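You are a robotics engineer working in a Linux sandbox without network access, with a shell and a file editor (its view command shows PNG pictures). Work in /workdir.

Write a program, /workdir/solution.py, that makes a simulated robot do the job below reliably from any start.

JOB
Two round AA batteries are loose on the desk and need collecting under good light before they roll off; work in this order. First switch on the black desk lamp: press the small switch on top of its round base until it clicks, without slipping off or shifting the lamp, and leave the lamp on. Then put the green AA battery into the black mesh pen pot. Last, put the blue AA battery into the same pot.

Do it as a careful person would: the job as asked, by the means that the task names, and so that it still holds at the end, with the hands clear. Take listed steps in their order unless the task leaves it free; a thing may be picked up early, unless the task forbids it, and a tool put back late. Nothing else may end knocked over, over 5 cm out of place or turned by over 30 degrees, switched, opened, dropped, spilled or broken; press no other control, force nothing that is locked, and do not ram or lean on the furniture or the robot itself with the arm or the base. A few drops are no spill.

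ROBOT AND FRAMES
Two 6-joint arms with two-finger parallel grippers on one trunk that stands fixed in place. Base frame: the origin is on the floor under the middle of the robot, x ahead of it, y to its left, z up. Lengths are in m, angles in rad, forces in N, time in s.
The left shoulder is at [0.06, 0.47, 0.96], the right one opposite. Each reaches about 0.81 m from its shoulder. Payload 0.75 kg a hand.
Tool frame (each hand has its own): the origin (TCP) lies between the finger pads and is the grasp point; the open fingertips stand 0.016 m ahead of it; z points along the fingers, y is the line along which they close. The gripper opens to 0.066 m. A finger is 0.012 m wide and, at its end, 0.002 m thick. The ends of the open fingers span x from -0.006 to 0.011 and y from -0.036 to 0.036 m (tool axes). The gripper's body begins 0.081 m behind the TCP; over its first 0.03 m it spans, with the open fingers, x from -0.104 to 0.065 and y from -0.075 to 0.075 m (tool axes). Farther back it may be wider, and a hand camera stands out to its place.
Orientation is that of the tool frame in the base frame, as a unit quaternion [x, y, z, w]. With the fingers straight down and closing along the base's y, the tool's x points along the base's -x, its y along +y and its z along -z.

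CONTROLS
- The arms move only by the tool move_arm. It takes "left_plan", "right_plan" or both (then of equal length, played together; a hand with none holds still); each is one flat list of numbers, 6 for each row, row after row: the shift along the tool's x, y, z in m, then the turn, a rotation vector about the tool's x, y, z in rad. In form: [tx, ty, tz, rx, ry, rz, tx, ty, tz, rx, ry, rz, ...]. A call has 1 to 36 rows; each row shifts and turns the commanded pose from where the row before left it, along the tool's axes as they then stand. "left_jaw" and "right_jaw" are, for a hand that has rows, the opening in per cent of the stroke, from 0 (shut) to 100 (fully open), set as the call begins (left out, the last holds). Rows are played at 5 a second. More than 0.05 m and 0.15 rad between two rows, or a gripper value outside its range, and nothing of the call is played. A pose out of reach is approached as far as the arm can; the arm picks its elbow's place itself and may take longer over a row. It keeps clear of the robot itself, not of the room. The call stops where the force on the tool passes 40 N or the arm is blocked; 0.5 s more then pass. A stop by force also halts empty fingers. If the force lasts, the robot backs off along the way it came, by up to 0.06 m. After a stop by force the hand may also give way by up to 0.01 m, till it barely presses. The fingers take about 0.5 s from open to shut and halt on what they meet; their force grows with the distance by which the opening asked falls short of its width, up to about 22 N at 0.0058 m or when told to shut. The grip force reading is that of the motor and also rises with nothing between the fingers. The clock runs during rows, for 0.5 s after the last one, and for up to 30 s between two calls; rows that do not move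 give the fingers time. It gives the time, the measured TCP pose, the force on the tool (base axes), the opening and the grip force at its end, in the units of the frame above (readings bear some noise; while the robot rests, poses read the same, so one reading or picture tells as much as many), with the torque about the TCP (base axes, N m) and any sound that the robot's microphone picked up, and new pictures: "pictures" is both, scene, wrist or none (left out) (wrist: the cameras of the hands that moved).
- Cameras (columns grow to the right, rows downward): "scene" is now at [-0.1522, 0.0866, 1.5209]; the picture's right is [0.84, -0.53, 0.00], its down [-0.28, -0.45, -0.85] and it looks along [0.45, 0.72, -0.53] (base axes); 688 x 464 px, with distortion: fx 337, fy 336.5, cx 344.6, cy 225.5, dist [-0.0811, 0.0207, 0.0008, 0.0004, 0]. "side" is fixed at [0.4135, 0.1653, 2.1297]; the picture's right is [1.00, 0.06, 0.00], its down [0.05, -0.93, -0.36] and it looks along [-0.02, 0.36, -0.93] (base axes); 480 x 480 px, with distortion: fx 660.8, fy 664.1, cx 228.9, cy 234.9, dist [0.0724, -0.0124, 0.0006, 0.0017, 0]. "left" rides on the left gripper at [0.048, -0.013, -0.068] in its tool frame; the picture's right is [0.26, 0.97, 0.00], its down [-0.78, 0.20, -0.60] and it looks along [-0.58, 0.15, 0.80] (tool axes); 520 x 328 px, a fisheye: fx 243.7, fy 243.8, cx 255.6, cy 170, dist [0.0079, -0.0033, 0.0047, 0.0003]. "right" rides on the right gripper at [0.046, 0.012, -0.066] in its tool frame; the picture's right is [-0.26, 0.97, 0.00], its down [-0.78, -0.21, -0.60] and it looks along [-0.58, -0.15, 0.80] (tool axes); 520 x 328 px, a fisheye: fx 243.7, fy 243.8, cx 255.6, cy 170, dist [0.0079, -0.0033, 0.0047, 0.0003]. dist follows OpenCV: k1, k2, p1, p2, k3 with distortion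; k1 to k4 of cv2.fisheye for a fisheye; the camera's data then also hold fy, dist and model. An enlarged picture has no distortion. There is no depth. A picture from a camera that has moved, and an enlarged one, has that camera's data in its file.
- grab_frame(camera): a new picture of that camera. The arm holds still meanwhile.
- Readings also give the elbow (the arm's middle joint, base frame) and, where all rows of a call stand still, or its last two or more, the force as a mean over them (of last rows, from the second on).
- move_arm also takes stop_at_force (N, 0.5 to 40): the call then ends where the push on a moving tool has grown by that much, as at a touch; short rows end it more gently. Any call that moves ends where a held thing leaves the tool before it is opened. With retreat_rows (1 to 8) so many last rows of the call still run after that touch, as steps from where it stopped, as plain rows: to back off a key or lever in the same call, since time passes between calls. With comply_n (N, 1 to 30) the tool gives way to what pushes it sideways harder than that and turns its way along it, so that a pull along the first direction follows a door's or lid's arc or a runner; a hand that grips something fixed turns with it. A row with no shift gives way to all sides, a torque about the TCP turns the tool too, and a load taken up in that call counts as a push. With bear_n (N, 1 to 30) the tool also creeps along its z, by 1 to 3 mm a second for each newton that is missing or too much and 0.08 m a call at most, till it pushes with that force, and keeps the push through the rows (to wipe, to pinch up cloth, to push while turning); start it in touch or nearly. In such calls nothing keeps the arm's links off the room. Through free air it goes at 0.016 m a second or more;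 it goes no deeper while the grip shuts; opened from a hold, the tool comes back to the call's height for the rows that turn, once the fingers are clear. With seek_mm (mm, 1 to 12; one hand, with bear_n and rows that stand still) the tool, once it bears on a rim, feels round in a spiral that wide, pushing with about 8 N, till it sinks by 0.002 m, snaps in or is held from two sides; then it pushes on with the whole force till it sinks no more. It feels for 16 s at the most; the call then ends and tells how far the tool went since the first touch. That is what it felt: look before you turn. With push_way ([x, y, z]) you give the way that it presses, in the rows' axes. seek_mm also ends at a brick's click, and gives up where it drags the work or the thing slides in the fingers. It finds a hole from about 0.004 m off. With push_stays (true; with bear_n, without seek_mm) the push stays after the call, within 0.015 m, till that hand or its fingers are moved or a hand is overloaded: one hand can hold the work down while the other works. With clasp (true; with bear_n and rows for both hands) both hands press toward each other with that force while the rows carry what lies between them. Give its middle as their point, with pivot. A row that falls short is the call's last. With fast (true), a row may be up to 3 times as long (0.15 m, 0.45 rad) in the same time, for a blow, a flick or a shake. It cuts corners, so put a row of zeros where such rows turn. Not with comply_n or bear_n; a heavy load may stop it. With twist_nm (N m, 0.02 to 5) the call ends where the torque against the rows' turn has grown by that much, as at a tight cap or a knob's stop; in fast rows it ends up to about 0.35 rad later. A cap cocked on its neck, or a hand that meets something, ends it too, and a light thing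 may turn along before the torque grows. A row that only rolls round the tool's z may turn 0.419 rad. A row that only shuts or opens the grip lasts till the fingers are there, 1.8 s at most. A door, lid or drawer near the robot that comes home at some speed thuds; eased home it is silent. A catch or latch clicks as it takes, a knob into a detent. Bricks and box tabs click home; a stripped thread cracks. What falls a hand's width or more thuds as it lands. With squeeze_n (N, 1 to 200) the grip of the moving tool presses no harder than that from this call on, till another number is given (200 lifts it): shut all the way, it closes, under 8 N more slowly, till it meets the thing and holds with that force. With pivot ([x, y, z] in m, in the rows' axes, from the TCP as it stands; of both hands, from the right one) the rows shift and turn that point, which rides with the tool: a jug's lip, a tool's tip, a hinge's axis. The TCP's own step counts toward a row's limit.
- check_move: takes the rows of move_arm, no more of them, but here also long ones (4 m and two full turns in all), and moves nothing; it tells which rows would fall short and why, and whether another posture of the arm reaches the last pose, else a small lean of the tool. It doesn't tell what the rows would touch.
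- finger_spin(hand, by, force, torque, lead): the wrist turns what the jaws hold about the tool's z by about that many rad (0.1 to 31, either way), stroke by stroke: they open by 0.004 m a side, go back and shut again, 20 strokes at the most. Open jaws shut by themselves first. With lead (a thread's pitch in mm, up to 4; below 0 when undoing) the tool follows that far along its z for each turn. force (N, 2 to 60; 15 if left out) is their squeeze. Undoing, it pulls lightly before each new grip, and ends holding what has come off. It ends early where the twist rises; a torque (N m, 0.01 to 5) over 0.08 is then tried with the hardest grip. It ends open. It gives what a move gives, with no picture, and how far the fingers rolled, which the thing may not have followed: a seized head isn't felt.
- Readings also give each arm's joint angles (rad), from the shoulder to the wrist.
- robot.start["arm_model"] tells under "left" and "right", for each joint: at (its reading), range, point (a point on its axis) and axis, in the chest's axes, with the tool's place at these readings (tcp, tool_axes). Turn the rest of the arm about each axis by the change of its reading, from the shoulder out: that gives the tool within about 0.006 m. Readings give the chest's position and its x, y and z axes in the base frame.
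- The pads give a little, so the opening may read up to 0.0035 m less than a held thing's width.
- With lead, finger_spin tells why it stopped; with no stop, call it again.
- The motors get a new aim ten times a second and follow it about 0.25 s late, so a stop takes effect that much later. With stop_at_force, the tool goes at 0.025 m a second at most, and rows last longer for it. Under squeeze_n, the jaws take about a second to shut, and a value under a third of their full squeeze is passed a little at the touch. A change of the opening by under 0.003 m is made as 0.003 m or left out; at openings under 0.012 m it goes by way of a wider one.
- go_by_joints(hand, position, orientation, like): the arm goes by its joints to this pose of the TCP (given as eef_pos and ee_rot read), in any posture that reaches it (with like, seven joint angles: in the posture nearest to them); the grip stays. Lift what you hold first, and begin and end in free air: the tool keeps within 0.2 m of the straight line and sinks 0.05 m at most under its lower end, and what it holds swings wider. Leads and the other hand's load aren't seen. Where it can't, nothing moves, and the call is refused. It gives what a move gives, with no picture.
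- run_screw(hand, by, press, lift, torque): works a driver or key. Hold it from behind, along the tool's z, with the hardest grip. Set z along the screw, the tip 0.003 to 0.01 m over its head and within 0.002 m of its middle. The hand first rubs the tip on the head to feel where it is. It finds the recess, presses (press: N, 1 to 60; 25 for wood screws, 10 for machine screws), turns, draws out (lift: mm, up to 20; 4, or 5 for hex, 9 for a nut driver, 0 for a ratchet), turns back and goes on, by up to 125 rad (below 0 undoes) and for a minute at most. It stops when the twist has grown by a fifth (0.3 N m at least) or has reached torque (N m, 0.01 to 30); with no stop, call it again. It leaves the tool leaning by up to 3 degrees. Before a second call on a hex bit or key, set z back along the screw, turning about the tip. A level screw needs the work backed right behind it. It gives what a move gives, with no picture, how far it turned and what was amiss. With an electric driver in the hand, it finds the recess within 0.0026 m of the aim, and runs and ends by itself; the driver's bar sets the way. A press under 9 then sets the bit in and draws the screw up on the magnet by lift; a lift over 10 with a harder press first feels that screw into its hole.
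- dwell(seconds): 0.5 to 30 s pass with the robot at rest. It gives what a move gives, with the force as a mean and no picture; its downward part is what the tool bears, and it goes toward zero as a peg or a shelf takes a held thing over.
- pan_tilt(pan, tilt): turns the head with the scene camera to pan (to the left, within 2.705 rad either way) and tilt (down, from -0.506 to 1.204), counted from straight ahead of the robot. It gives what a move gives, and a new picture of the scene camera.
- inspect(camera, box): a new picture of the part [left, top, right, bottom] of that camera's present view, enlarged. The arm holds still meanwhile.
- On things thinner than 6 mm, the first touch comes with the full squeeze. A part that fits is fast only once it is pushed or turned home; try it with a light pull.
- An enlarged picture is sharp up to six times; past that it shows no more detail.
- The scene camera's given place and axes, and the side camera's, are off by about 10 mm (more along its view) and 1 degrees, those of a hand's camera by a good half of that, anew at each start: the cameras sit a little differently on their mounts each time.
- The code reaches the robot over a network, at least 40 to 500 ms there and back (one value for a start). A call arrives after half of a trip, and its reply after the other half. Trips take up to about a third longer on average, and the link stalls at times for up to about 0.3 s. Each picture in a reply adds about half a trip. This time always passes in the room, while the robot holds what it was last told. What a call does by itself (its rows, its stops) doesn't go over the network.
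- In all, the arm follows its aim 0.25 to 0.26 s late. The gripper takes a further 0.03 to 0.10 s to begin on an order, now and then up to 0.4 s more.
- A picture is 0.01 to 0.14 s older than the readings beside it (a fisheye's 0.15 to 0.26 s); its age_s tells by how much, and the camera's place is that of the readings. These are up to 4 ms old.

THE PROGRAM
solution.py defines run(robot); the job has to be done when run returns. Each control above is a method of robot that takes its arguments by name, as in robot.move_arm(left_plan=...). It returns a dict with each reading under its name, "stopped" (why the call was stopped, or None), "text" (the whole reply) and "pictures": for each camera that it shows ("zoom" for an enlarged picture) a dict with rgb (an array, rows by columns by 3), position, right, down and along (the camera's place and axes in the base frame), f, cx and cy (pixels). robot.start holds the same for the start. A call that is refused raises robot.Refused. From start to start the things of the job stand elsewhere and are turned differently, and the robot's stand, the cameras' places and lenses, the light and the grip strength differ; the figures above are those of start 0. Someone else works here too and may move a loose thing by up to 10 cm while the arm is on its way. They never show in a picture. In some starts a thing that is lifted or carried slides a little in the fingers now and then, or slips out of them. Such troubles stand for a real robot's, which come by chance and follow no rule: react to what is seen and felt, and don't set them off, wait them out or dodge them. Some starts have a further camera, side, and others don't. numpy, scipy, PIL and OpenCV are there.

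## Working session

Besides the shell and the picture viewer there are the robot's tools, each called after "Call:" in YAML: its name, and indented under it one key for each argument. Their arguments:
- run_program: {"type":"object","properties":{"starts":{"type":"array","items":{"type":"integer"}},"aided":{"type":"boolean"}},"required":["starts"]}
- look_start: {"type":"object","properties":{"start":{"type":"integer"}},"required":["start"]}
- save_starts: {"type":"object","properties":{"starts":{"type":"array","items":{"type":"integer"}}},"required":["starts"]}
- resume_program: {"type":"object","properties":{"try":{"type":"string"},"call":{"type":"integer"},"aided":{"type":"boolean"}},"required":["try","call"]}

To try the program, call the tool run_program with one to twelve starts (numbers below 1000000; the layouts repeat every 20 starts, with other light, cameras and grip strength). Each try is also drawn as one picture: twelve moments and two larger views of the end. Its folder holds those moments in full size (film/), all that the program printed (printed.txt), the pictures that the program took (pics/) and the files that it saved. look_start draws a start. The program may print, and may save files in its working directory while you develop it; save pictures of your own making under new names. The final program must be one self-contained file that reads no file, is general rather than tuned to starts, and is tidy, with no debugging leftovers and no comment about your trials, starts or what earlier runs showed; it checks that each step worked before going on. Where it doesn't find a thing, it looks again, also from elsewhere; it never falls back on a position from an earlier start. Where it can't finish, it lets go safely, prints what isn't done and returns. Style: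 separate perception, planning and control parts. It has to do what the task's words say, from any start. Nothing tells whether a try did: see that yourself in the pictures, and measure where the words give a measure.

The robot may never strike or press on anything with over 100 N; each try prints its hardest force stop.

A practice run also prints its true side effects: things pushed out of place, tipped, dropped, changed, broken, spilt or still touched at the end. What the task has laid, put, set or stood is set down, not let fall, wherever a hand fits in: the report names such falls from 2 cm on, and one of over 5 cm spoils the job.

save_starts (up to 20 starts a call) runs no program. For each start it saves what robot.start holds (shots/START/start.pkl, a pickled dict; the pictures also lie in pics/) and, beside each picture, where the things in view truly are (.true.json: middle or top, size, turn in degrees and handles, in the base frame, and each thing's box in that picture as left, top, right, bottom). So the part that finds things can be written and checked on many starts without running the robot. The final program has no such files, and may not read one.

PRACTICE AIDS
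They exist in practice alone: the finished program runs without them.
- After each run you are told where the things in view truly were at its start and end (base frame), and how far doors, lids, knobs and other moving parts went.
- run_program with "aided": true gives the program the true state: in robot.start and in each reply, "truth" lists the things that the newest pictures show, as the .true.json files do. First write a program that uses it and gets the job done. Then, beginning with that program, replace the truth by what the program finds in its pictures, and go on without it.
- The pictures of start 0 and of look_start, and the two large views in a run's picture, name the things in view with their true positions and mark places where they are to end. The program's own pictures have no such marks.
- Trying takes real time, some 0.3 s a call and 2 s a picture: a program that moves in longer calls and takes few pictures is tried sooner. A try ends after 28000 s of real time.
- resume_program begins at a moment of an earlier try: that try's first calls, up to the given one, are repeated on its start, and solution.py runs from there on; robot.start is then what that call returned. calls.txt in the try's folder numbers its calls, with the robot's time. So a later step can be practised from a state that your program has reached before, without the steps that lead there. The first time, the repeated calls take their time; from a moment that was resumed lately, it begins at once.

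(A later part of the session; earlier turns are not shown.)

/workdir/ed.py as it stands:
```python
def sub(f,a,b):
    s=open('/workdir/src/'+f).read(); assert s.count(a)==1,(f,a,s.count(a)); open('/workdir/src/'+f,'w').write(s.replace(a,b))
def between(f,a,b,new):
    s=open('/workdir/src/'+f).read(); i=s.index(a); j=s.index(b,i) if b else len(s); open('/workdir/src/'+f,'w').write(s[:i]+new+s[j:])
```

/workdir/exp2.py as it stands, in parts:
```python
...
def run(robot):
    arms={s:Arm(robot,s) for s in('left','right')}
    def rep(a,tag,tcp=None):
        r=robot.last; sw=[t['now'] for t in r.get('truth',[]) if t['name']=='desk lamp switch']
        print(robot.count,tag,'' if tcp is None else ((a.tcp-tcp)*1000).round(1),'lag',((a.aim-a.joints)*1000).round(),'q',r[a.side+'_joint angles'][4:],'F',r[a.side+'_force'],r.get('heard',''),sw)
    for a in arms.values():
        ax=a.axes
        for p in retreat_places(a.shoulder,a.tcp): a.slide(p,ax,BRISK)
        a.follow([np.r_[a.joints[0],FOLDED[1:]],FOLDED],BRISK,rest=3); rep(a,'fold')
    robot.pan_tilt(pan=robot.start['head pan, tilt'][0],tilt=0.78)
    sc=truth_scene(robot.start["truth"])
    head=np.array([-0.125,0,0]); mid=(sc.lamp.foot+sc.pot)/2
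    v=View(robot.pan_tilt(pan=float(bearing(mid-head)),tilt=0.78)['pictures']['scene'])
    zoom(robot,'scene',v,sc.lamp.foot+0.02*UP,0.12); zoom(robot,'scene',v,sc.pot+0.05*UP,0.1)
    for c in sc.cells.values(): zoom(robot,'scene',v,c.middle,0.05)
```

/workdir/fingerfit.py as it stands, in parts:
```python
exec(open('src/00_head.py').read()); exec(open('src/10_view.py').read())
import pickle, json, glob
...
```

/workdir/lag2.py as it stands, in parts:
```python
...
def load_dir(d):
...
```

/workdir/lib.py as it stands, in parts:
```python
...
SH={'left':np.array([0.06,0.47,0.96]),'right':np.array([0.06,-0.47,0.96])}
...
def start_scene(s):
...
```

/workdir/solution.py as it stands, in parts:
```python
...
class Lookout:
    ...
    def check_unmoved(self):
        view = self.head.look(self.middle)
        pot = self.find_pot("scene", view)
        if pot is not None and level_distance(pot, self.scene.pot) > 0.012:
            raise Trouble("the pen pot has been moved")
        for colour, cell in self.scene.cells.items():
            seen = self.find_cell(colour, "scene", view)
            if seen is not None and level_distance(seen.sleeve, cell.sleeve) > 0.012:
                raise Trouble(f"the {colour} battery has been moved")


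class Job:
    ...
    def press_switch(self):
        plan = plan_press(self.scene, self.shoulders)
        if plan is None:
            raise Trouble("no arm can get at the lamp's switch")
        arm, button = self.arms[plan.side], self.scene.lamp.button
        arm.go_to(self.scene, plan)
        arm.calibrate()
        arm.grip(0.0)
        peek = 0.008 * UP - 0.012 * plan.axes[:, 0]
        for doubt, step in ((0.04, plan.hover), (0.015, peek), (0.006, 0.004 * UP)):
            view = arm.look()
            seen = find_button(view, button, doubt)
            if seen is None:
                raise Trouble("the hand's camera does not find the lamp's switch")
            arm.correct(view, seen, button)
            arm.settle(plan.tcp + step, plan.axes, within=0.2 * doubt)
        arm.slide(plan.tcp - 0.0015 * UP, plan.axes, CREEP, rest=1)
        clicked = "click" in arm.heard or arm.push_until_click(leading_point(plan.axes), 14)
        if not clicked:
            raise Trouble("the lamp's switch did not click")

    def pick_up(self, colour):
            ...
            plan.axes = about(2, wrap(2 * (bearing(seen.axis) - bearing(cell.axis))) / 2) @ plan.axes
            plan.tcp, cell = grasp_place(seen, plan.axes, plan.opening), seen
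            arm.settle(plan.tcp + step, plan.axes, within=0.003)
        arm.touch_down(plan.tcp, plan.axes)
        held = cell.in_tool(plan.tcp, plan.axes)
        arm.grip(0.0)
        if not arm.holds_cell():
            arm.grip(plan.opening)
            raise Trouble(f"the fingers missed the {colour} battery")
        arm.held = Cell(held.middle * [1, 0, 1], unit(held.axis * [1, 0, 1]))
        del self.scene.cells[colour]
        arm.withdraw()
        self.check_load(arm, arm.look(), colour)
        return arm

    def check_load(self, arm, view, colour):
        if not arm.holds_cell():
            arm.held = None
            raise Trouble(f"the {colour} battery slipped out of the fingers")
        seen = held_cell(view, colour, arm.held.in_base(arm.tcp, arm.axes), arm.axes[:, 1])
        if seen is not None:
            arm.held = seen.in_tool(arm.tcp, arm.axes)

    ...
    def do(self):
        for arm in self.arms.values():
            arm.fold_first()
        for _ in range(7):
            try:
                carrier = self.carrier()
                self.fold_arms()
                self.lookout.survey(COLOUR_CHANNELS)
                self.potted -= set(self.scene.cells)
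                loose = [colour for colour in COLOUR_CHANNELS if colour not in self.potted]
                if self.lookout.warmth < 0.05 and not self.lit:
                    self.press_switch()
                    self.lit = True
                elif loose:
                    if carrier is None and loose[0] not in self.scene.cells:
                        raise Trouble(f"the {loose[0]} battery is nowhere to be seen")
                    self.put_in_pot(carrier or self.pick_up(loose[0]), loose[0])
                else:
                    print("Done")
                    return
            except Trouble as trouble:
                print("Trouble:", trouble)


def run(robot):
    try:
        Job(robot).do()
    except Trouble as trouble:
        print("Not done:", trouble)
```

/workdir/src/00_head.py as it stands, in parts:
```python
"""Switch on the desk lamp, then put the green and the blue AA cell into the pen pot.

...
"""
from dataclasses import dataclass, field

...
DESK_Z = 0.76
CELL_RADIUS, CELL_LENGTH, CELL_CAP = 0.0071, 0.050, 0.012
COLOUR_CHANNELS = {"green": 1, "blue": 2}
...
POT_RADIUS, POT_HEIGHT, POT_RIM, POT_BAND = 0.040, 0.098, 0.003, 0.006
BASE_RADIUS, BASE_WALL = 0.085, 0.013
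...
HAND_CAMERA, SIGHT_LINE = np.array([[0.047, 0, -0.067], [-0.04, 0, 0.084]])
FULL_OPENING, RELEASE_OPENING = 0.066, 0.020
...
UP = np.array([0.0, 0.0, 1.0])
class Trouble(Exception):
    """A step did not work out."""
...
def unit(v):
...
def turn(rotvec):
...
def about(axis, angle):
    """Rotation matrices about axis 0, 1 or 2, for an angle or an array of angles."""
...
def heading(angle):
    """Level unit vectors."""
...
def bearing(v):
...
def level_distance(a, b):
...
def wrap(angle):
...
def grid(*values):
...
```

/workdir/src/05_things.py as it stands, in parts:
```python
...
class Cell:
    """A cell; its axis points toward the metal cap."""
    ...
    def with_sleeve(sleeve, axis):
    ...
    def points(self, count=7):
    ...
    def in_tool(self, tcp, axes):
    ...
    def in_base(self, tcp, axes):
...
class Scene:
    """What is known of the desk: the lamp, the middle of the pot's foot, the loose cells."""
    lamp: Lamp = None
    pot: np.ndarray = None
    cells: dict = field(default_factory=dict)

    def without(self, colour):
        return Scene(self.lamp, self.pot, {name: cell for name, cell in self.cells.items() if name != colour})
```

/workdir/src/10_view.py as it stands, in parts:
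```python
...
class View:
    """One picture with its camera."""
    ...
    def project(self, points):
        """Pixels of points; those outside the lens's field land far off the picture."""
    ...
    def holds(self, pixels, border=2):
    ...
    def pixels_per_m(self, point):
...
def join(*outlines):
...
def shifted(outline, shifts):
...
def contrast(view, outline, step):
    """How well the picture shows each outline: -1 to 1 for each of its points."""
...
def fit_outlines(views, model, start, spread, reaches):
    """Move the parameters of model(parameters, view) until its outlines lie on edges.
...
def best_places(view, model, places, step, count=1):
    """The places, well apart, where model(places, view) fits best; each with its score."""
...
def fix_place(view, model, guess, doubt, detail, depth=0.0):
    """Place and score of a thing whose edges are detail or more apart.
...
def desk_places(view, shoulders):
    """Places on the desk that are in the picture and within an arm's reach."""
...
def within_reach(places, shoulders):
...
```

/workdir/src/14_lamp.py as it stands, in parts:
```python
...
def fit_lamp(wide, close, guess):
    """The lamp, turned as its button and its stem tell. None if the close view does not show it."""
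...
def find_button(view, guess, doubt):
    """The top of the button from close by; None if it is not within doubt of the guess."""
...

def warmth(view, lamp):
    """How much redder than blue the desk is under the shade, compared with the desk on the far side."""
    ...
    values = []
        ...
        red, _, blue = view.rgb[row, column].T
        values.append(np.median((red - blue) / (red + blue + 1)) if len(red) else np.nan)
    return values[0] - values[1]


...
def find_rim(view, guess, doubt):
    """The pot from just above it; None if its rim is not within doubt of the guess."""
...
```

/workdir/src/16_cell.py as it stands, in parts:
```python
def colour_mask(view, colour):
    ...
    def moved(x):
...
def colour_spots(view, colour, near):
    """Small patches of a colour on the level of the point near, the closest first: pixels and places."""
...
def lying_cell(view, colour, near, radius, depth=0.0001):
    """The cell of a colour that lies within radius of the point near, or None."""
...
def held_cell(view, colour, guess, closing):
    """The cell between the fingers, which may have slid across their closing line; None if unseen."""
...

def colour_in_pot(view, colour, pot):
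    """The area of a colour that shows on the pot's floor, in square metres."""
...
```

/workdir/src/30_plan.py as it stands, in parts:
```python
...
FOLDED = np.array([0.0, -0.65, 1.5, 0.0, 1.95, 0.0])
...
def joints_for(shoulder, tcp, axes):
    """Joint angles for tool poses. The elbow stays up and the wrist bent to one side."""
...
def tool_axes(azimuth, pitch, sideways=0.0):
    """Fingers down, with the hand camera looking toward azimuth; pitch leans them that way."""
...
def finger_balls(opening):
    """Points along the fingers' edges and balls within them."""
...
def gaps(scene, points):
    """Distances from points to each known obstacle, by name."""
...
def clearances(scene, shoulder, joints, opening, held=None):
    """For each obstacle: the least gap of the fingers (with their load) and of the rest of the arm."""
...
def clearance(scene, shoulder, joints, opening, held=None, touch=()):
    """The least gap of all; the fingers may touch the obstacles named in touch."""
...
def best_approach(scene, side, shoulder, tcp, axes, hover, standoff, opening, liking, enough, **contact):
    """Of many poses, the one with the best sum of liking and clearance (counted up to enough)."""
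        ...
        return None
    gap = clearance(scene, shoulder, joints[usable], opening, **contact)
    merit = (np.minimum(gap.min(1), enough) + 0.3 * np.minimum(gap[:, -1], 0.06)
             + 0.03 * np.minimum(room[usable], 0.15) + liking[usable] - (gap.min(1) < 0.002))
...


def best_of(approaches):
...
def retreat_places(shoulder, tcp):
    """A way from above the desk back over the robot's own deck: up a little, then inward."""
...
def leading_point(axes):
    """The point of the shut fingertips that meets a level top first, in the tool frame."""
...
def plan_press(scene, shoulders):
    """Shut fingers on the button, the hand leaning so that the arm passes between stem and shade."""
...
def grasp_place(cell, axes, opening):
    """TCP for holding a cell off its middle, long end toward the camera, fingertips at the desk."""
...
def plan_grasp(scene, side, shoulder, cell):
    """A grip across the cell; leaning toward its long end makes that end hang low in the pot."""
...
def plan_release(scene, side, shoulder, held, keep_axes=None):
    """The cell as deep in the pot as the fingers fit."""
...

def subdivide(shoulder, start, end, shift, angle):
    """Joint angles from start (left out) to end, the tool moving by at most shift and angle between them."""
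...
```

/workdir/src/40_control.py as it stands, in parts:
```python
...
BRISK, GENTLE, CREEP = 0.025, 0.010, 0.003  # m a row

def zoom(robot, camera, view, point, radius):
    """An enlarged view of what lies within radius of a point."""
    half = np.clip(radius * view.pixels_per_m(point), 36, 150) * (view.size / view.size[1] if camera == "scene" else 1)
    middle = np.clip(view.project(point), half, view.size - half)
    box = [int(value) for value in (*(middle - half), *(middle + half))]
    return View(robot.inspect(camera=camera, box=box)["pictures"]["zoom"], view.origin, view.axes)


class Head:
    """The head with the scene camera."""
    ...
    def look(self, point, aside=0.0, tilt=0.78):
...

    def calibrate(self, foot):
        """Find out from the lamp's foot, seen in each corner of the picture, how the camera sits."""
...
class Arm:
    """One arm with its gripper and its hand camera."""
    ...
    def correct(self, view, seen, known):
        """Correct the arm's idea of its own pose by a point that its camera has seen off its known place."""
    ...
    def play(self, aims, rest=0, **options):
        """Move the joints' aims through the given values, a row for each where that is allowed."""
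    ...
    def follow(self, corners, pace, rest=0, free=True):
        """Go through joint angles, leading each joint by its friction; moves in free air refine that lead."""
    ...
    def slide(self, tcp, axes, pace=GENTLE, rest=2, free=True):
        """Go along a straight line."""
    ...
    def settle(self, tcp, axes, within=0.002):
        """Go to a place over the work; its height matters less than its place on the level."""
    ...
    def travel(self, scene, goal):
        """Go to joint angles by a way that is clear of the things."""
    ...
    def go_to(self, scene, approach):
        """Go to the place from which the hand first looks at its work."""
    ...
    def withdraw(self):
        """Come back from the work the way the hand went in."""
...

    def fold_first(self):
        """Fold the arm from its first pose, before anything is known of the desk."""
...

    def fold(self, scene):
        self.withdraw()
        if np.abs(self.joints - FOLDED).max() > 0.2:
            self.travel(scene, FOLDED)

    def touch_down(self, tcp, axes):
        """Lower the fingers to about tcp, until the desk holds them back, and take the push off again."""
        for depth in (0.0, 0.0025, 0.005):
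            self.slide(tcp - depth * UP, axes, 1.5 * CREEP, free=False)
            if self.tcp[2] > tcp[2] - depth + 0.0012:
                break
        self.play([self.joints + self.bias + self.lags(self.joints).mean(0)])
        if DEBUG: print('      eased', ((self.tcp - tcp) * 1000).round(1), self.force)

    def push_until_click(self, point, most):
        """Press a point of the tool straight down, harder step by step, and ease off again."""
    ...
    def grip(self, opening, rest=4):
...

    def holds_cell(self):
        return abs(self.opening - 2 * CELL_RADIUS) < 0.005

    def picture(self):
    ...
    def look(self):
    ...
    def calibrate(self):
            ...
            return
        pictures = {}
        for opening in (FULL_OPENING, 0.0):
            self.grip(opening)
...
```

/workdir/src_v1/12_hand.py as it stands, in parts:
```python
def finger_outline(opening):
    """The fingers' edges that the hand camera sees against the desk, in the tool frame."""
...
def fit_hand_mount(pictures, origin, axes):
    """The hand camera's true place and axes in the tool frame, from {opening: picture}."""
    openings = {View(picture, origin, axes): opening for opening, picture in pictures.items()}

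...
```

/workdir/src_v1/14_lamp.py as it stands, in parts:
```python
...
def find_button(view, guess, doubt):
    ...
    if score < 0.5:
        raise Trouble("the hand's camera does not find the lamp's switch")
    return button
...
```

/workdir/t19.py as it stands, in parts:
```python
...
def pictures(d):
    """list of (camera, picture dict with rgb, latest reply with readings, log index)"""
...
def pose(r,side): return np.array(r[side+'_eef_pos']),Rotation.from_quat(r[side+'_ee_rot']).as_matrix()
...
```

View /workdir/t.png

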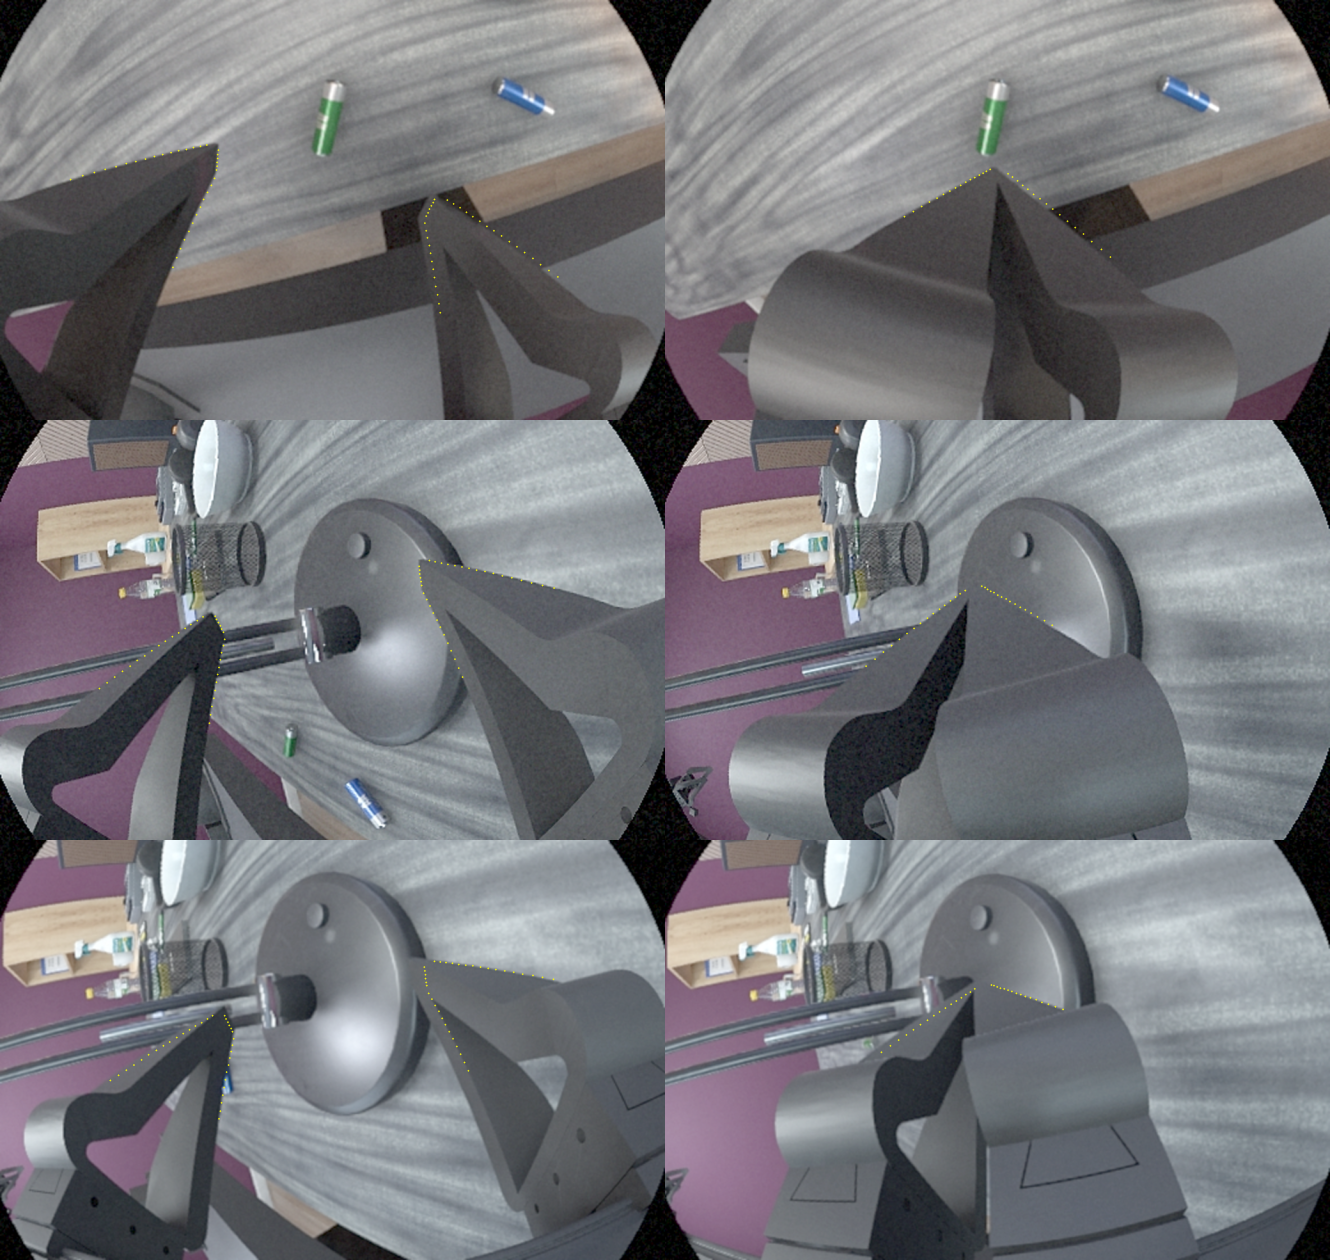

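```bash
cd /workdir && cat > t24.py <<'E'
from pnp import *
import lib
def fit(items,origin,axes):
    openings={View(p,origin,axes):o for o,p in items}
    def model(error,view):
        outline=finger_outline(openings[view]); outline[0]-=origin+error[:3]; outline=outline@turn(error[3:]); outline[0]+=origin; return outline
    shifts=np.column_stack(grid(*[np.arange(-0.0135,0.014,0.0015)]*3))
    score=sum(contrast(v,shifted(finger_outline(o),-shifts),2.5).mean(-1) for v,o in openings.items())
    e,share=fit_outlines(list(openings),model,[*shifts[score.argmax()],0,0,0],[0.004,0.004,0.006,0.007,0.007,0.007],[5,3,2])
    return origin+e[:3],turn(e[3:])@axes,share
def diff(a,b,k=8):
    A,B=(cv2.GaussianBlur(np.float32(p['rgb']),(0,0),0.7) for p in(a,b)); g=np.median(A[20:80,150:370]/(B[20:80,150:370]+1))
    return dict(a,rgb=200*np.exp(-np.abs(A-g*B).max(2,keepdims=True)/k)+20)
if __name__=='__main__':
  R={}
  for d in sorted(glob.glob('runs/01[3-9]*')):
    P=pictures(d); r0=load_dir(d)[0][2]
    for side in SH:
        Q=[(r[side+'_grip_width'],p) for c,p,r,i in P if c==side]
        if len(Q)<4: continue
        tcp,A=pose(r0,side); c=dict(r0['pictures'][side]); c['rgb']=cv2.imread(f'{d}/pics/000_{side}.png')[...,::-1]; v=View(c); o,ax=(v.origin-tcp)@A,A.T@v.axes
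        Q[0]=(0.066,Q[0][1]); Q[1]=(0.0,Q[1][1]); D=diff(Q[0][1],Q[1][1]); D=[(0.066,D),(0.0,D)]
        ref=fit([(0.066,c)]+[q for q in Q if q[0]<0.002 or q[0]>0.025]+D,o,ax); tip=np.array([.005,0,.016]); tc=(tip-ref[0])@ref[1]; line_=f'{d[5:]} {side:5} ref {((ref[0]-o)*1000).round(1)} {ref[2]:.2f}'
        for nm,it in(('pair',Q[:2]),('diff',D),('all',[(0.066,c)]+Q[:2]+D),('start+pair',[(0.066,c)]+Q[:2])):
            m=fit(it,o,ax); e=(m[0]+m[1]@tc-tip)*1000; R.setdefault(nm,[]).append(np.linalg.norm(e)); line_+=f' | {nm} {np.linalg.norm(e):.1f} {m[2]:.2f}'
        print(line_)
  print({k:(np.mean(v).round(2),np.max(v).round(1)) for k,v in R.items()})
E
python3 t24.py
```

```text
013_start61 right ref [2.4 2.4 7.5] 0.52 | pair 0.5 0.61 | diff 0.4 0.65 | all 0.3 0.65 | start+pair 0.1 0.75
014_start61 left  ref [-3.9  4.4 -0.1] 0.87 | pair 0.5 0.81 | diff 0.3 0.69 | all 0.1 0.75 | start+pair 0.3 0.86
014_start61 right ref [2.3 1.9 7.7] 0.68 | pair 0.6 0.83 | diff 1.9 0.68 | all 1.0 0.67 | start+pair 0.8 0.79
014_start62 left  ref [ 3.   0.1 -5.5] 0.94 | pair 0.2 0.86 | diff 1.1 0.61 | all 0.3 0.76 | start+pair 0.3 0.88
014_start62 right ref [-0.9  3.3 -6.9] 0.77 | pair 0.2 0.97 | diff 1.1 0.66 | all 0.5 0.82 | start+pair 0.4 0.96
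015_start63 left  ref [0.8 4.2 0.9] 0.89 | pair 0.3 0.95 | diff 1.9 0.60 | all 0.5 0.74 | start+pair 0.4 0.83
015_start63 right ref [ 3.7  2.2 -1.2] 0.73 | pair 0.6 0.74 | diff 0.7 0.55 | all 0.8 0.72 | start+pair 0.9 0.84
015_start64 left  ref [ 1.  -5.3  4.5] 0.90 | pair 0.3 0.88 | diff 1.1 0.69 | all 0.2 0.75 | start+pair 0.2 0.88
015_start64 right ref [-2.6  3.9  2.7] 0.68 | pair 0.5 0.87 | diff 1.4 0.67 | all 0.8 0.72 | start+pair 0.6 0.84
015_start65 left  ref [-1.3 -2.6 -0. ] 0.89 | pair 0.4 0.96 | diff 1.2 0.64 | all 0.1 0.70 | start+pair 0.1 0.92
015_start65 right ref [ 0.4 -2.2 -5.4] 0.74 | pair 0.2 0.89 | diff 1.4 0.71 | all 0.6 0.78 | start+pair 0.5 0.90
015_start66 left  ref [3.2 1.7 4.8] 0.80 | pair 2.7 0.51 | diff 1.4 0.68 | all 0.3 0.62 | start+pair 0.2 0.64
015_start66 right ref [1.5 1.8 2.2] 0.52 | pair 0.2 0.63 | diff 1.1 0.75 | all 0.1 0.64 | start+pair 0.2 0.70
015_start67 left  ref [-0.5 -0.   3.2] 0.88 | pair 0.5 0.81 | diff 0.8 0.67 | all 0.4 0.69 | start+pair 0.4 0.90
015_start67 right ref [-5.3 -0.5 -7.5] 0.36 | pair 1.2 0.54 | diff 5.2 0.44 | all 0.2 0.55 | start+pair 0.2 0.60
015_start80 left  ref [ 7.8 -1.8 -0.6] 0.75 | pair 0.6 0.77 | diff 2.1 0.74 | all 0.9 0.68 | start+pair 0.4 0.79
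{'pair': (np.float64(0.59), np.float64(2.7)), 'diff': (np.float64(1.44), np.float64(5.2)), 'all': (np.float64(0.45), np.float64(1.0)), 'start+pair': (np.float64(0.38), np.float64(0.9))}
```

```bash
cd /workdir && python3 - <<'E'
from ed import *
sub('12_hand.py','''from {opening: picture}."""
    openings = {View(picture, origin, axes): opening for opening, picture in pictures.items()}''','''from pairs of opening and picture."""
    openings = {View(picture, origin, axes): opening for opening, picture in pictures}''')
between('40_control.py','        pictures = {}\n',None,'''        pictures = [(self.robot.start[f"{self.side}_grip_width"], self.robot.start["pictures"][self.side])]
        for opening in (FULL_OPENING, 0.0):
            self.grip(opening)
            pictures.append((opening, self.picture()))
        origin, axes, share = fit_hand_mount(pictures, *self.mount)
        if DEBUG: print('    mount', origin, round(share, 2))
        if share > 0.3:
            self.mount, self.calibrated = (origin, axes), True


''')
between('40_control.py','    def fold_first','    def touch_down','''    def fold(self, scene):
        """Fold the arm out of the head's view; while the desk is unknown, straight up and back."""
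        self.withdraw()
        if np.abs(self.joints - FOLDED).max() < 0.25:
            return
        if scene.lamp is not None:
            self.travel(scene, FOLDED)
            return
        for place in retreat_places(self.shoulder, self.tcp):
            self.slide(place, self.axes, BRISK, rest=0)
        self.follow([np.r_[self.joints[0], FOLDED[1:]], FOLDED], BRISK, rest=3)

''')
between('40_control.py','    def touch_down','        self.play([self.joints + self.bias','''    def touch_down(self, tcp, axes, doubt):
        """Lower the fingers to within doubt of tcp, until the desk holds them back, and take the push off again."""
        for height in np.arange(doubt, -doubt - 0.001, -0.002):
            self.slide(tcp + height * UP, axes, 1.5 * CREEP, free=False)
            if height < doubt and self.tcp[2] > tcp[2] + height + 0.001:
                break
''')
sub('40_control.py','def zoom(robot, camera, view, point, radius):\n    """An enlarged view of what lies within radius of a point."""\n    half = np.clip(radius * view.pixels_per_m(point), 36, 150) * (view.size / view.size[1] if camera == "scene" else 1)\n    middle = np.clip(view.project(point), half, view.size - half)\n    box = [int(value) for value in (*(middle - half), *(middle + half))]\n    return View(robot.inspect(camera=camera, box=box)["pictures"]["zoom"], view.origin, view.axes)\n\n\n','')
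sub('40_control.py','''    def calibrate(self, foot):''','''    def zoom(self, view, point, radius):
        """An enlarged part of the present view: what lies within radius of a point."""
        half = np.clip(radius * view.pixels_per_m(point), 36, 150) * view.size / view.size[1]
        middle = np.clip(view.project(point), half, view.size - half)
        box = [int(value) for value in (*(middle - half), *(middle + half))]
        return View(self.robot.inspect(camera="scene", box=box)["pictures"]["zoom"], view.origin, view.axes)

    def calibrate(self, foot):''')
between('05_things.py','    """What is known of the desk',None,'''    """What is known of the desk: the lamp, the middle of the pot's foot, the loose cells,
    and the hand orientations with which the present step has failed."""
    lamp: Lamp = None
    pot: np.ndarray = None
    cells: dict = field(default_factory=dict)
    tried: list = field(default_factory=list)

    def without(self, colour):
        return replace(self, cells={name: cell for name, cell in self.cells.items() if name != colour})


''')
sub('00_head.py','import dataclass, field','import dataclass, field, replace')
sub('30_plan.py','''    gap = clearance(scene, shoulder, joints[usable], opening, **contact)
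''','''    liking = liking - 0.012 * sum(np.einsum("nij,ij->n", axes, tried) > 2.8 for tried in scene.tried)
    gap = clearance(scene, shoulder, joints[usable], opening, **contact)
''')
sub('30_plan.py','''def subdivide(''','''def plan_set_down(scene, side, shoulder, held):
    """The cell lying level on the free desk between the pot and the robot."""
    distance, aside, azimuth = grid([0.12, 0.15, 0.18], np.linspace(-0.6, 0.6, 7), np.radians(np.arange(0, 360, 20)))
    places = scene.pot + distance[:, None] * heading(bearing(-scene.pot) + aside)
    axes = tool_axes(azimuth, -np.arctan(held.axis[2] / held.axis[0]))
    tcp = places + CELL_RADIUS * UP - axes @ held.middle
    tcp[:, 2] = np.maximum(tcp[:, 2], DESK_Z - (axes[:, 2] @ finger_balls(RELEASE_OPENING)[:, :3].T).min(1))
    liking = np.minimum(gaps(scene, places)["deck"], 0.12) - 0.1 * distance
    up = np.broadcast_to(UP, tcp.shape)
    return best_approach(scene, side, shoulder, tcp, axes, 0.05 * up, 0.125 * up, RELEASE_OPENING, liking, 0.04,
                         held=held, touch=("desk",))


def plan_lookout(scene, side, shoulder, place):
    """The hand's camera looking down on a place from well above."""
    axes = tool_axes(*map(np.radians, grid(range(0, 360, 20), range(-20, 31, 10))))
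    tcp = place - axes @ (HAND_CAMERA + [-0.1, 0, 0.32])
    return best_approach(scene, side, shoulder, tcp, axes, 0 * tcp, 0 * tcp, FULL_OPENING, 0.3 * tcp[:, 2], 0.08)


def subdivide(''')
between('16_cell.py','def colour_in_pot',None,'''def shows_in_pot(view, colour, pot, heights):
    """Whether a good part of a coloured sleeve shows within the pot's wall at one of these heights."""
    disc = np.column_stack(grid(*[np.arange(-POT_RADIUS, POT_RADIUS, 0.001)] * 2, [0]))
    disc, mask, area = disc[np.linalg.norm(disc, axis=1) < POT_RADIUS - POT_RIM], colour_mask(view, colour), 0
    for height in heights:
        pixels = view.project(pot + height * UP + disc)
        column, row = pixels[view.holds(pixels)].round().astype(int).T
        area = max(area, mask[row, column].sum() * 0.001 ** 2)
    if DEBUG: print('    in pot', colour, round(area * 1e6))
    return area > 0.15 * 2 * CELL_RADIUS * (CELL_LENGTH - CELL_CAP)


''')
between('14_lamp.py','def warmth','    patch = ','''def is_lit(view, lamp):
    """Whether the desk under the shade has the bulb's warm light, compared with the desk on the far side."""
''')
sub('14_lamp.py','''    return values[0] - values[1]
''','''    if DEBUG: print('    warmth', round(values[0] - values[1], 3))
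    return bool(values[0] - values[1] > 0.06)
''')
E
cat > src/50_job.py <<'E'
# ------------------------------------------------------------------ the job

LOOK_ROUND = ((0.0, 0.78), (0.7, 0.78), (-0.7, 0.78), (0.0, 1.1), (1.5, 0.78), (-1.5, 0.78))  # pan aside, tilt
MOVED = 0.012
ROUNDS = 14


class Lookout:
    """Finds the things with the head and keeps the scene up to date."""

    def __init__(self, robot, scene, shoulders):
        self.head, self.scene, self.shoulders = Head(robot), scene, shoulders
        self.middle = self.head.place + 0.6 * heading(robot.start["head pan, tilt"][0])

    def search(self, find):
        """What find first makes out as the head looks round, and the view that shows it."""
        for aside, tilt in LOOK_ROUND:
            view = self.head.look(self.middle, aside, tilt)
            found = find(view)
            if found is not None:
                break
        return found, view

    def find_foot(self, view):
        return find_foot(view, desk_places(view, self.shoulders))

    def find_lamp(self, view):
        foot = self.find_foot(view)
        return None if foot is None else fit_lamp(view, self.head.zoom(view, foot + BASE_WALL * UP, 0.11), foot)

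    def find_pot(self, view, radius=np.inf):
        places = desk_places(view, self.shoulders)
        if self.scene.pot is not None:
            places = places[level_distance(places, self.scene.pot) < radius]
        for guess, rough in best_places(view, pot_outline, places, 1.0, count=3):
            if rough < 0.1:
                break
            close = self.head.zoom(view, guess + POT_HEIGHT / 2 * UP, 0.09)
            pot, score = fix_place(close, pot_outline, guess, 0.015, 0.003)
            if DEBUG: print('  pot', pot, round(rough, 2), round(score, 2))
            if score > 0.38:
                return pot
        return None

    def find_cell(self, view, colour, enlarge=True):
        spots = [points.mean(0) for _, points in colour_spots(view, colour, self.scene.pot + CELL_RADIUS * UP)]
        spots = [spot for spot in spots
                 if within_reach(spot, self.shoulders) and level_distance(spot, self.scene.pot) > POT_RADIUS]
        for spot in spots[:5]:
            cell = lying_cell(self.head.zoom(view, spot, 0.05) if enlarge else view, colour, spot, 0.03)
            if cell is not None:
                return cell
        return None

    def locate_lamp(self):
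        """Find the lamp and tell whether it is on."""
        if not self.head.calibrated:
            foot, _ = self.search(self.find_foot)
            if foot is None:
                raise Trouble("the lamp is nowhere to be seen")
            self.head.calibrate(foot)
            self.middle = foot
        lamp, view = self.search(self.find_lamp)
        if lamp is None:
            raise Trouble("the lamp is nowhere to be seen")
        self.scene.lamp = lamp
        return is_lit(view, lamp)

    def locate_pot(self):
        """Find the pot and tell the colours of the cells that show in it."""
        pot, view = self.search(self.find_pot)
        if pot is None:
            raise Trouble("the pen pot is nowhere to be seen")
        self.scene.pot = pot
        close = self.head.zoom(view, pot + 0.02 * UP, 0.06)
        return {colour for colour in COLOUR_CHANNELS if shows_in_pot(close, colour, pot, [0.012])}

    def locate_cells(self, colours):
        found = {colour: self.search(lambda view: self.find_cell(view, colour))[0] for colour in colours}
        self.scene.cells = {colour: cell for colour, cell in found.items() if cell is not None}

    def notices_move(self):
        """Glance past the arm; take over the places of things that are seen to have been moved."""
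        scene, view, noticed = self.scene, self.head.look(self.middle), False
        if DEBUG: print('  GLANCE', self.head.robot.count)
        pot = self.find_pot(view, 0.15)
        if pot is not None and level_distance(pot, scene.pot) > MOVED:
            scene.pot, noticed = pot, True
        for colour, known in scene.cells.items():
            cell = self.find_cell(view, colour)
            if cell is not None and MOVED < level_distance(cell.sleeve, known.sleeve) < 0.15:
                scene.cells[colour], noticed = cell, True
        if DEBUG: print('Trouble: noticed a move', scene.pot, scene.cells) if noticed else None
        return noticed


class Job:
    def __init__(self, robot):
        self.robot, self.scene = robot, Scene()
        self.arms = {side: Arm(robot, side) for side in ("left", "right")}
        self.shoulders = {side: arm.shoulder for side, arm in self.arms.items()}
        self.lookout = Lookout(robot, self.scene, self.shoulders)
        self.lit, self.potted = False, set()

    def loose(self):
        return [colour for colour in COLOUR_CHANNELS if colour not in self.potted]

    def undone(self):
        return (["switch on the desk lamp"] * (not self.lit)
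                + [f"put the {colour} battery into the pen pot" for colour in self.loose()])

    def carrier(self):
        """The arm that has a cell between its fingers, if any."""
        for arm in self.arms.values():
            if not arm.holds_cell():
                arm.held = None
        return next((arm for arm in self.arms.values() if arm.held is not None), None)

    def fold_arms(self, but=None):
        for arm in self.arms.values():
            if arm is not but:
                arm.fold(self.scene)

    def take_stock(self):
        """With the arms out of the way, see where things are and what has been achieved."""
        carrying = self.carrier() is not None
        self.fold_arms()
        self.lit = self.lookout.locate_lamp()
        self.potted |= self.lookout.locate_pot()
        self.lookout.locate_cells(self.loose()[carrying:])
        if DEBUG: print('SURVEY', self.robot.count, self.scene.lamp, self.scene.pot, self.scene.cells, self.lit, self.potted)

    def approach(self, what, make_plan):
        """Bring a hand to its work, and plan anew if something has been moved meanwhile."""
        for _ in range(4):
            plan = make_plan()
            if plan is None:
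                raise Trouble(f"no hand can get at {what}")
            arm = self.arms[plan.side]
            if DEBUG: print('APPROACH', what, plan.side, joints_for(arm.shoulder, plan.tcp, plan.axes).round(2), plan.opening, round(plan.merit, 3))
            self.fold_arms(but=arm)
            arm.go_to(self.scene, plan)
            if arm.held is None:
                arm.calibrate()
                arm.grip(plan.opening)
            if not self.lookout.notices_move():
                return arm, plan
        raise Trouble("things keep moving")

    def press_switch(self):
        arm, plan = self.approach("the lamp's switch", lambda: plan_press(self.scene, self.shoulders))
        button = self.scene.lamp.button
        for doubt, step in ((0.04, plan.hover), (0.015, 0.013 * UP), (0.007, 0.011 * UP), (0.005, 0.010 * UP)):
            view, last_check = arm.look(), doubt < 0.01
            seen = find_button(view, button, doubt)
            if seen is not None:
                arm.correct(view, seen, button)
            elif not last_check:
                raise Trouble("the hand's camera does not find the lamp's switch")
            if last_check and level_distance(arm.tcp, plan.tcp) < 0.002:
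                break
            arm.settle(plan.tcp + step, plan.axes, within=0.004)
        arm.slide(plan.tcp - 0.001 * UP, plan.axes, CREEP, free=False)
        if "click" not in arm.heard and not arm.push_until_click(leading_point(plan.axes), 14):
            raise Trouble("the lamp's switch did not click")

    def look_with_hands(self, colour):
        """Look from above where the head cannot see: into the pot and behind it, and behind the lamp."""
        for thing in (self.scene.pot, self.scene.lamp.foot):
            place = thing + 0.06 * heading(bearing(thing - self.lookout.head.place))
            plan = best_of(plan_lookout(self.scene, side, shoulder, place) for side, shoulder in self.shoulders.items())
            if plan is None:
                continue
            arm = self.arms[plan.side]
            self.fold_arms(but=arm)
            arm.go_to(self.scene, plan)
            arm.grip(FULL_OPENING)
            view = arm.look()
            cell = self.lookout.find_cell(view, colour, enlarge=False)
            if cell is not None:
                self.scene.cells[colour] = cell
                return
        raise Trouble(f"the {colour} battery is nowhere to be seen")

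    def pick_up(self, colour):
        if colour not in self.scene.cells:
            self.look_with_hands(colour)
        arm, plan = self.approach(f"the {colour} battery", lambda: plan_pick(self.scene, self.shoulders, colour))
        cell, first_doubt = self.scene.cells[colour], 0.035 + 0.01 * len(self.scene.tried)
        for doubt, step in ((first_doubt, plan.hover), (0.02, 0.024 * UP), (0.012, 0.014 * UP)):
            view = arm.look()
            seen = lying_cell(view, colour, cell.sleeve, doubt, doubt / 2)
            if seen is None or abs(seen.axis @ cell.axis) < 0.9:
                raise Trouble(f"the {colour} battery no longer lies as it did")
            axis = seen.axis @ arm.axes
            arm.correct(view, seen.sleeve, cell.sleeve)
            seen = Cell.with_sleeve(cell.sleeve, unit(arm.axes @ axis * [1, 1, 0]))
            if DEBUG: print('    turn', np.degrees(wrap(bearing(seen.axis) - bearing(cell.axis))).round())
            plan.axes = about(2, wrap(2 * (bearing(seen.axis) - bearing(cell.axis))) / 2) @ plan.axes
            plan.tcp, cell = grasp_place(seen, plan.axes, plan.opening), seen
            arm.settle(plan.tcp + step, plan.axes, within=0.003)
        arm.touch_down(plan.tcp, plan.axes, 0.003)
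        held = cell.in_tool(plan.tcp, plan.axes)
        arm.held = Cell(held.middle * [1, 0, 1], unit(held.axis * [1, 0, 1]))
        arm.grip(0.0)
        if not arm.holds_cell():
            arm.grip(plan.opening)
            raise Trouble(f"the fingers missed the {colour} battery")
        del self.scene.cells[colour]
        arm.withdraw()
        self.check_load(arm, arm.look(), colour)
        return arm

    def check_load(self, arm, view, colour):
        """Make sure that the cell is still there, and see how it sits in the fingers now."""
        if not arm.holds_cell():
            raise Trouble(f"the {colour} battery slipped out of the fingers")
        seen = held_cell(view, colour, arm.held.in_base(arm.tcp, arm.axes), arm.axes[:, 1])
        if seen is not None:
            arm.held = seen.in_tool(arm.tcp, arm.axes)
        if DEBUG: print('    load', arm.opening, arm.held)

    def put_in_pot(self, arm, colour):
        def release_plan(keep_axes=None):
            return plan_release(self.scene, arm.side, arm.shoulder, arm.held, keep_axes)

        if release_plan() is None:
            self.set_down(arm)
            raise Trouble(f"the {arm.side} hand cannot get into the pen pot and has laid the battery nearer")
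        _, plan = self.approach("the pen pot", release_plan)
        mouth = self.scene.pot + POT_HEIGHT * UP
        for doubt, share in ((0.035 + 0.01 * len(self.scene.tried), 1.0), (0.015, 0.45), (0.008, 0.0)):
            view = arm.look()
            seen = find_rim(view, self.scene.pot, doubt)
            if seen is None:
                raise Trouble("the pen pot no longer stands where it did")
            if share > 0:
                self.check_load(arm, view, colour)
                plan = release_plan(plan.axes)
                if plan is None:
                    raise Trouble(f"the {colour} battery has slid in the fingers")
                arm.approach = plan
            arm.correct(view, seen + POT_HEIGHT * UP, mouth)
            arm.settle(plan.tcp + share * plan.hover, plan.axes, within=0.004)
        if DEBUG: print('    gap', {k: np.round(v, 3) for k, v in clearances(self.scene, arm.shoulder, arm.joints, RELEASE_OPENING, arm.held).items() if k == 'pot'}, 'lean', np.degrees(np.arccos(-arm.axes[2, 2])).round(), 'low', (arm.held.in_base(arm.tcp, arm.axes).points(2)[:, 2] - 0.770).round(3))
        arm.release()
        if shows_in_pot(arm.look(), colour, self.scene.pot, [0.012, 0.03]):
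            self.potted.add(colour)

    def set_down(self, arm):
        plan = plan_set_down(self.scene, arm.side, arm.shoulder, arm.held)
        if plan is None:
            raise Trouble("there is no free place for the battery")
        arm.go_to(self.scene, plan)
        arm.settle(plan.tcp + plan.hover, plan.axes, within=0.004)
        arm.touch_down(plan.tcp, plan.axes, 0.011)
        arm.release()

    def do_next_step(self):
        if not self.lit:
            self.press_switch()
        else:
            colour = self.loose()[0]
            self.put_in_pot(self.carrier() or self.pick_up(colour), colour)
        self.scene.tried.clear()

    def do(self):
        """Look, do the first step that is still open, and look again, until all is done."""
        for rounds_left in reversed(range(ROUNDS)):
            try:
                self.take_stock()
                if not self.undone() or not rounds_left:
                    return
                self.do_next_step()
            except (Trouble, self.robot.Refused) as trouble:
                print("Trouble:", trouble)
                self.scene.tried += [arm.approach.axes for arm in self.arms.values() if arm.approach is not None]

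    def finish(self):
        """Let go of anything still held, clear the hands and tell how the job stands."""
        try:
            if self.carrier() is not None:
                self.set_down(self.carrier())
            self.fold_arms()
        except (Trouble, self.robot.Refused) as trouble:
            print("Trouble:", trouble)
        print("Not done: " + "; ".join(self.undone()) if self.undone() else "Done.")


def run(robot):
    job = Job(robot)
    job.do()
    job.finish()
E
python3 - <<'E'
from ed import *
sub('30_plan.py','def plan_set_down(','''def plan_pick(scene, shoulders, colour):
    """The best grasp, if possible by an arm that can also get the cell into the pot."""
    cell, others = scene.cells[colour], scene.without(colour)
    grasps = list(filter(None, (plan_grasp(others, side, shoulder, cell) for side, shoulder in shoulders.items())))
    for grasp in grasps:
        release = plan_release(others, grasp.side, shoulders[grasp.side], cell.in_tool(grasp.tcp, grasp.axes))
        grasp.merit += -1 if release is None else release.merit
    return best_of(grasps)


def plan_set_down(''')
sub('40_control.py','''    def holds_cell''','''    def release(self):
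        self.held = None
        self.grip(RELEASE_OPENING)
        self.withdraw()

    def holds_cell''')
sub('40_control.py',"abs(self.opening - 2 * CELL_RADIUS) < 0.005","abs(self.opening - 2 * CELL_RADIUS) < 0.004")
E
python3 build.py -d; cat > t25.py <<'E'
from lib import *
for s in range(20):
    sc=start_scene(s); t=time.time(); a=plan_pick(sc,SH,'c0'); b=plan_pick(sc.without('c0'),SH,'c1'); held=sc.cells['c0'].in_tool(a.tcp,a.axes); o=sc.without('c0')
    sd=[plan_set_down(o,k,S,held) for k,S in SH.items()]
    lk=[best_of(plan_lookout(sc,k,S,th+0.06*heading(bearing(th-[-.15,.05,0]))) for k,S in SH.items()) for th in(sc.pot,sc.lamp.foot)]
    print(s,a.side,b.side,[p and p.tcp[:2].round(2).tolist() for p in sd],[p and (p.side,p.tcp.round(2).tolist()) for p in lk],round(time.time()-t,1))
E
python3 t25.py
```

```text
1452 lines
0 left left [[0.35, 0.73], None] [('left', [0.48, 0.82, 1.02]), ('left', [0.49, 0.73, 0.95])] 1.0
1 left left [[0.38, 0.13], [0.32, 0.1]] [('left', [0.48, 0.13, 1.0]), ('right', [0.37, -0.11, 0.95])] 1.1
2 left left [[0.38, 0.03], [0.36, 0.01]] [('left', [0.49, 0.14, 1.0]), ('right', [0.37, -0.11, 0.95])] 0.9
3 left left [[0.41, -0.0], [0.41, -0.0]] [('left', [0.55, 0.19, 0.98]), ('right', [0.37, -0.11, 0.95])] 0.7
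4 left left [[0.43, 0.09], [0.37, 0.06]] [('left', [0.53, 0.13, 0.98]), ('right', [0.37, -0.11, 0.95])] 0.8
5 left left [[0.44, 0.13], [0.39, 0.01]] [('left', [0.54, 0.18, 0.98]), ('right', [0.37, -0.11, 0.95])] 0.7
6 left left [[0.39, 0.16], None] [('left', [0.51, 0.15, 1.0]), ('left', [0.45, 0.05, 0.95])] 0.8
7 left left [[0.37, 0.0], [0.37, 0.0]] [('left', [0.48, 0.12, 1.0]), ('left', [0.45, 0.0, 0.95])] 1.0
8 left left [[0.41, 0.14], [0.39, 0.05]] [('left', [0.51, 0.14, 1.0]), ('left', [0.45, 0.0, 0.95])] 0.8
9 right left [[0.36, -0.03], [0.39, -0.01]] [('left', [0.47, 0.1, 1.0]), ('right', [0.3, -0.22, 0.95])] 0.9
10 left left [[0.36, 0.04], [0.36, 0.04]] [('left', [0.5, 0.12, 1.02]), ('left', [0.45, 0.06, 0.95])] 0.9
11 left left [[0.41, 0.15], [0.36, 0.03]] [('left', [0.51, 0.15, 1.0]), ('left', [0.45, 0.06, 0.95])] 0.9
12 left right [[0.41, 0.08], [0.37, 0.03]] [('left', [0.51, 0.15, 0.98]), ('left', [0.45, 0.0, 0.95])] 0.6
13 left left [[0.42, 0.09], [0.4, 0.04]] [('left', [0.51, 0.12, 0.98]), ('left', [0.45, 0.0, 0.95])] 1.0
14 left left [[0.31, 0.0], [0.31, 0.0]] [('left', [0.45, 0.08, 1.0]), ('left', [0.45, 0.0, 0.95])] 1.2
15 left left [[0.45, 0.14], [0.43, 0.02]] [('left', [0.55, 0.19, 0.98]), ('right', [0.37, -0.11, 0.95])] 0.8
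16 left left [[0.34, 0.17], [0.31, 0.06]] [('left', [0.51, 0.16, 1.02]), ('left', [0.51, 0.11, 0.95])] 0.9
17 left left [[0.42, 0.12], [0.34, 0.03]] [('left', [0.53, 0.17, 0.98]), ('right', [0.37, -0.11, 0.95])] 0.8
18 left left [[0.33, 0.15], [0.38, -0.03]] [('left', [0.49, 0.14, 1.0]), ('right', [0.37, -0.11, 0.95])] 0.9
19 left left [[0.32, 0.13], [0.32, 0.01]] [('left', [0.46, 0.08, 1.02]), ('left', [0.45, 0.0, 0.95])] 1.2
```

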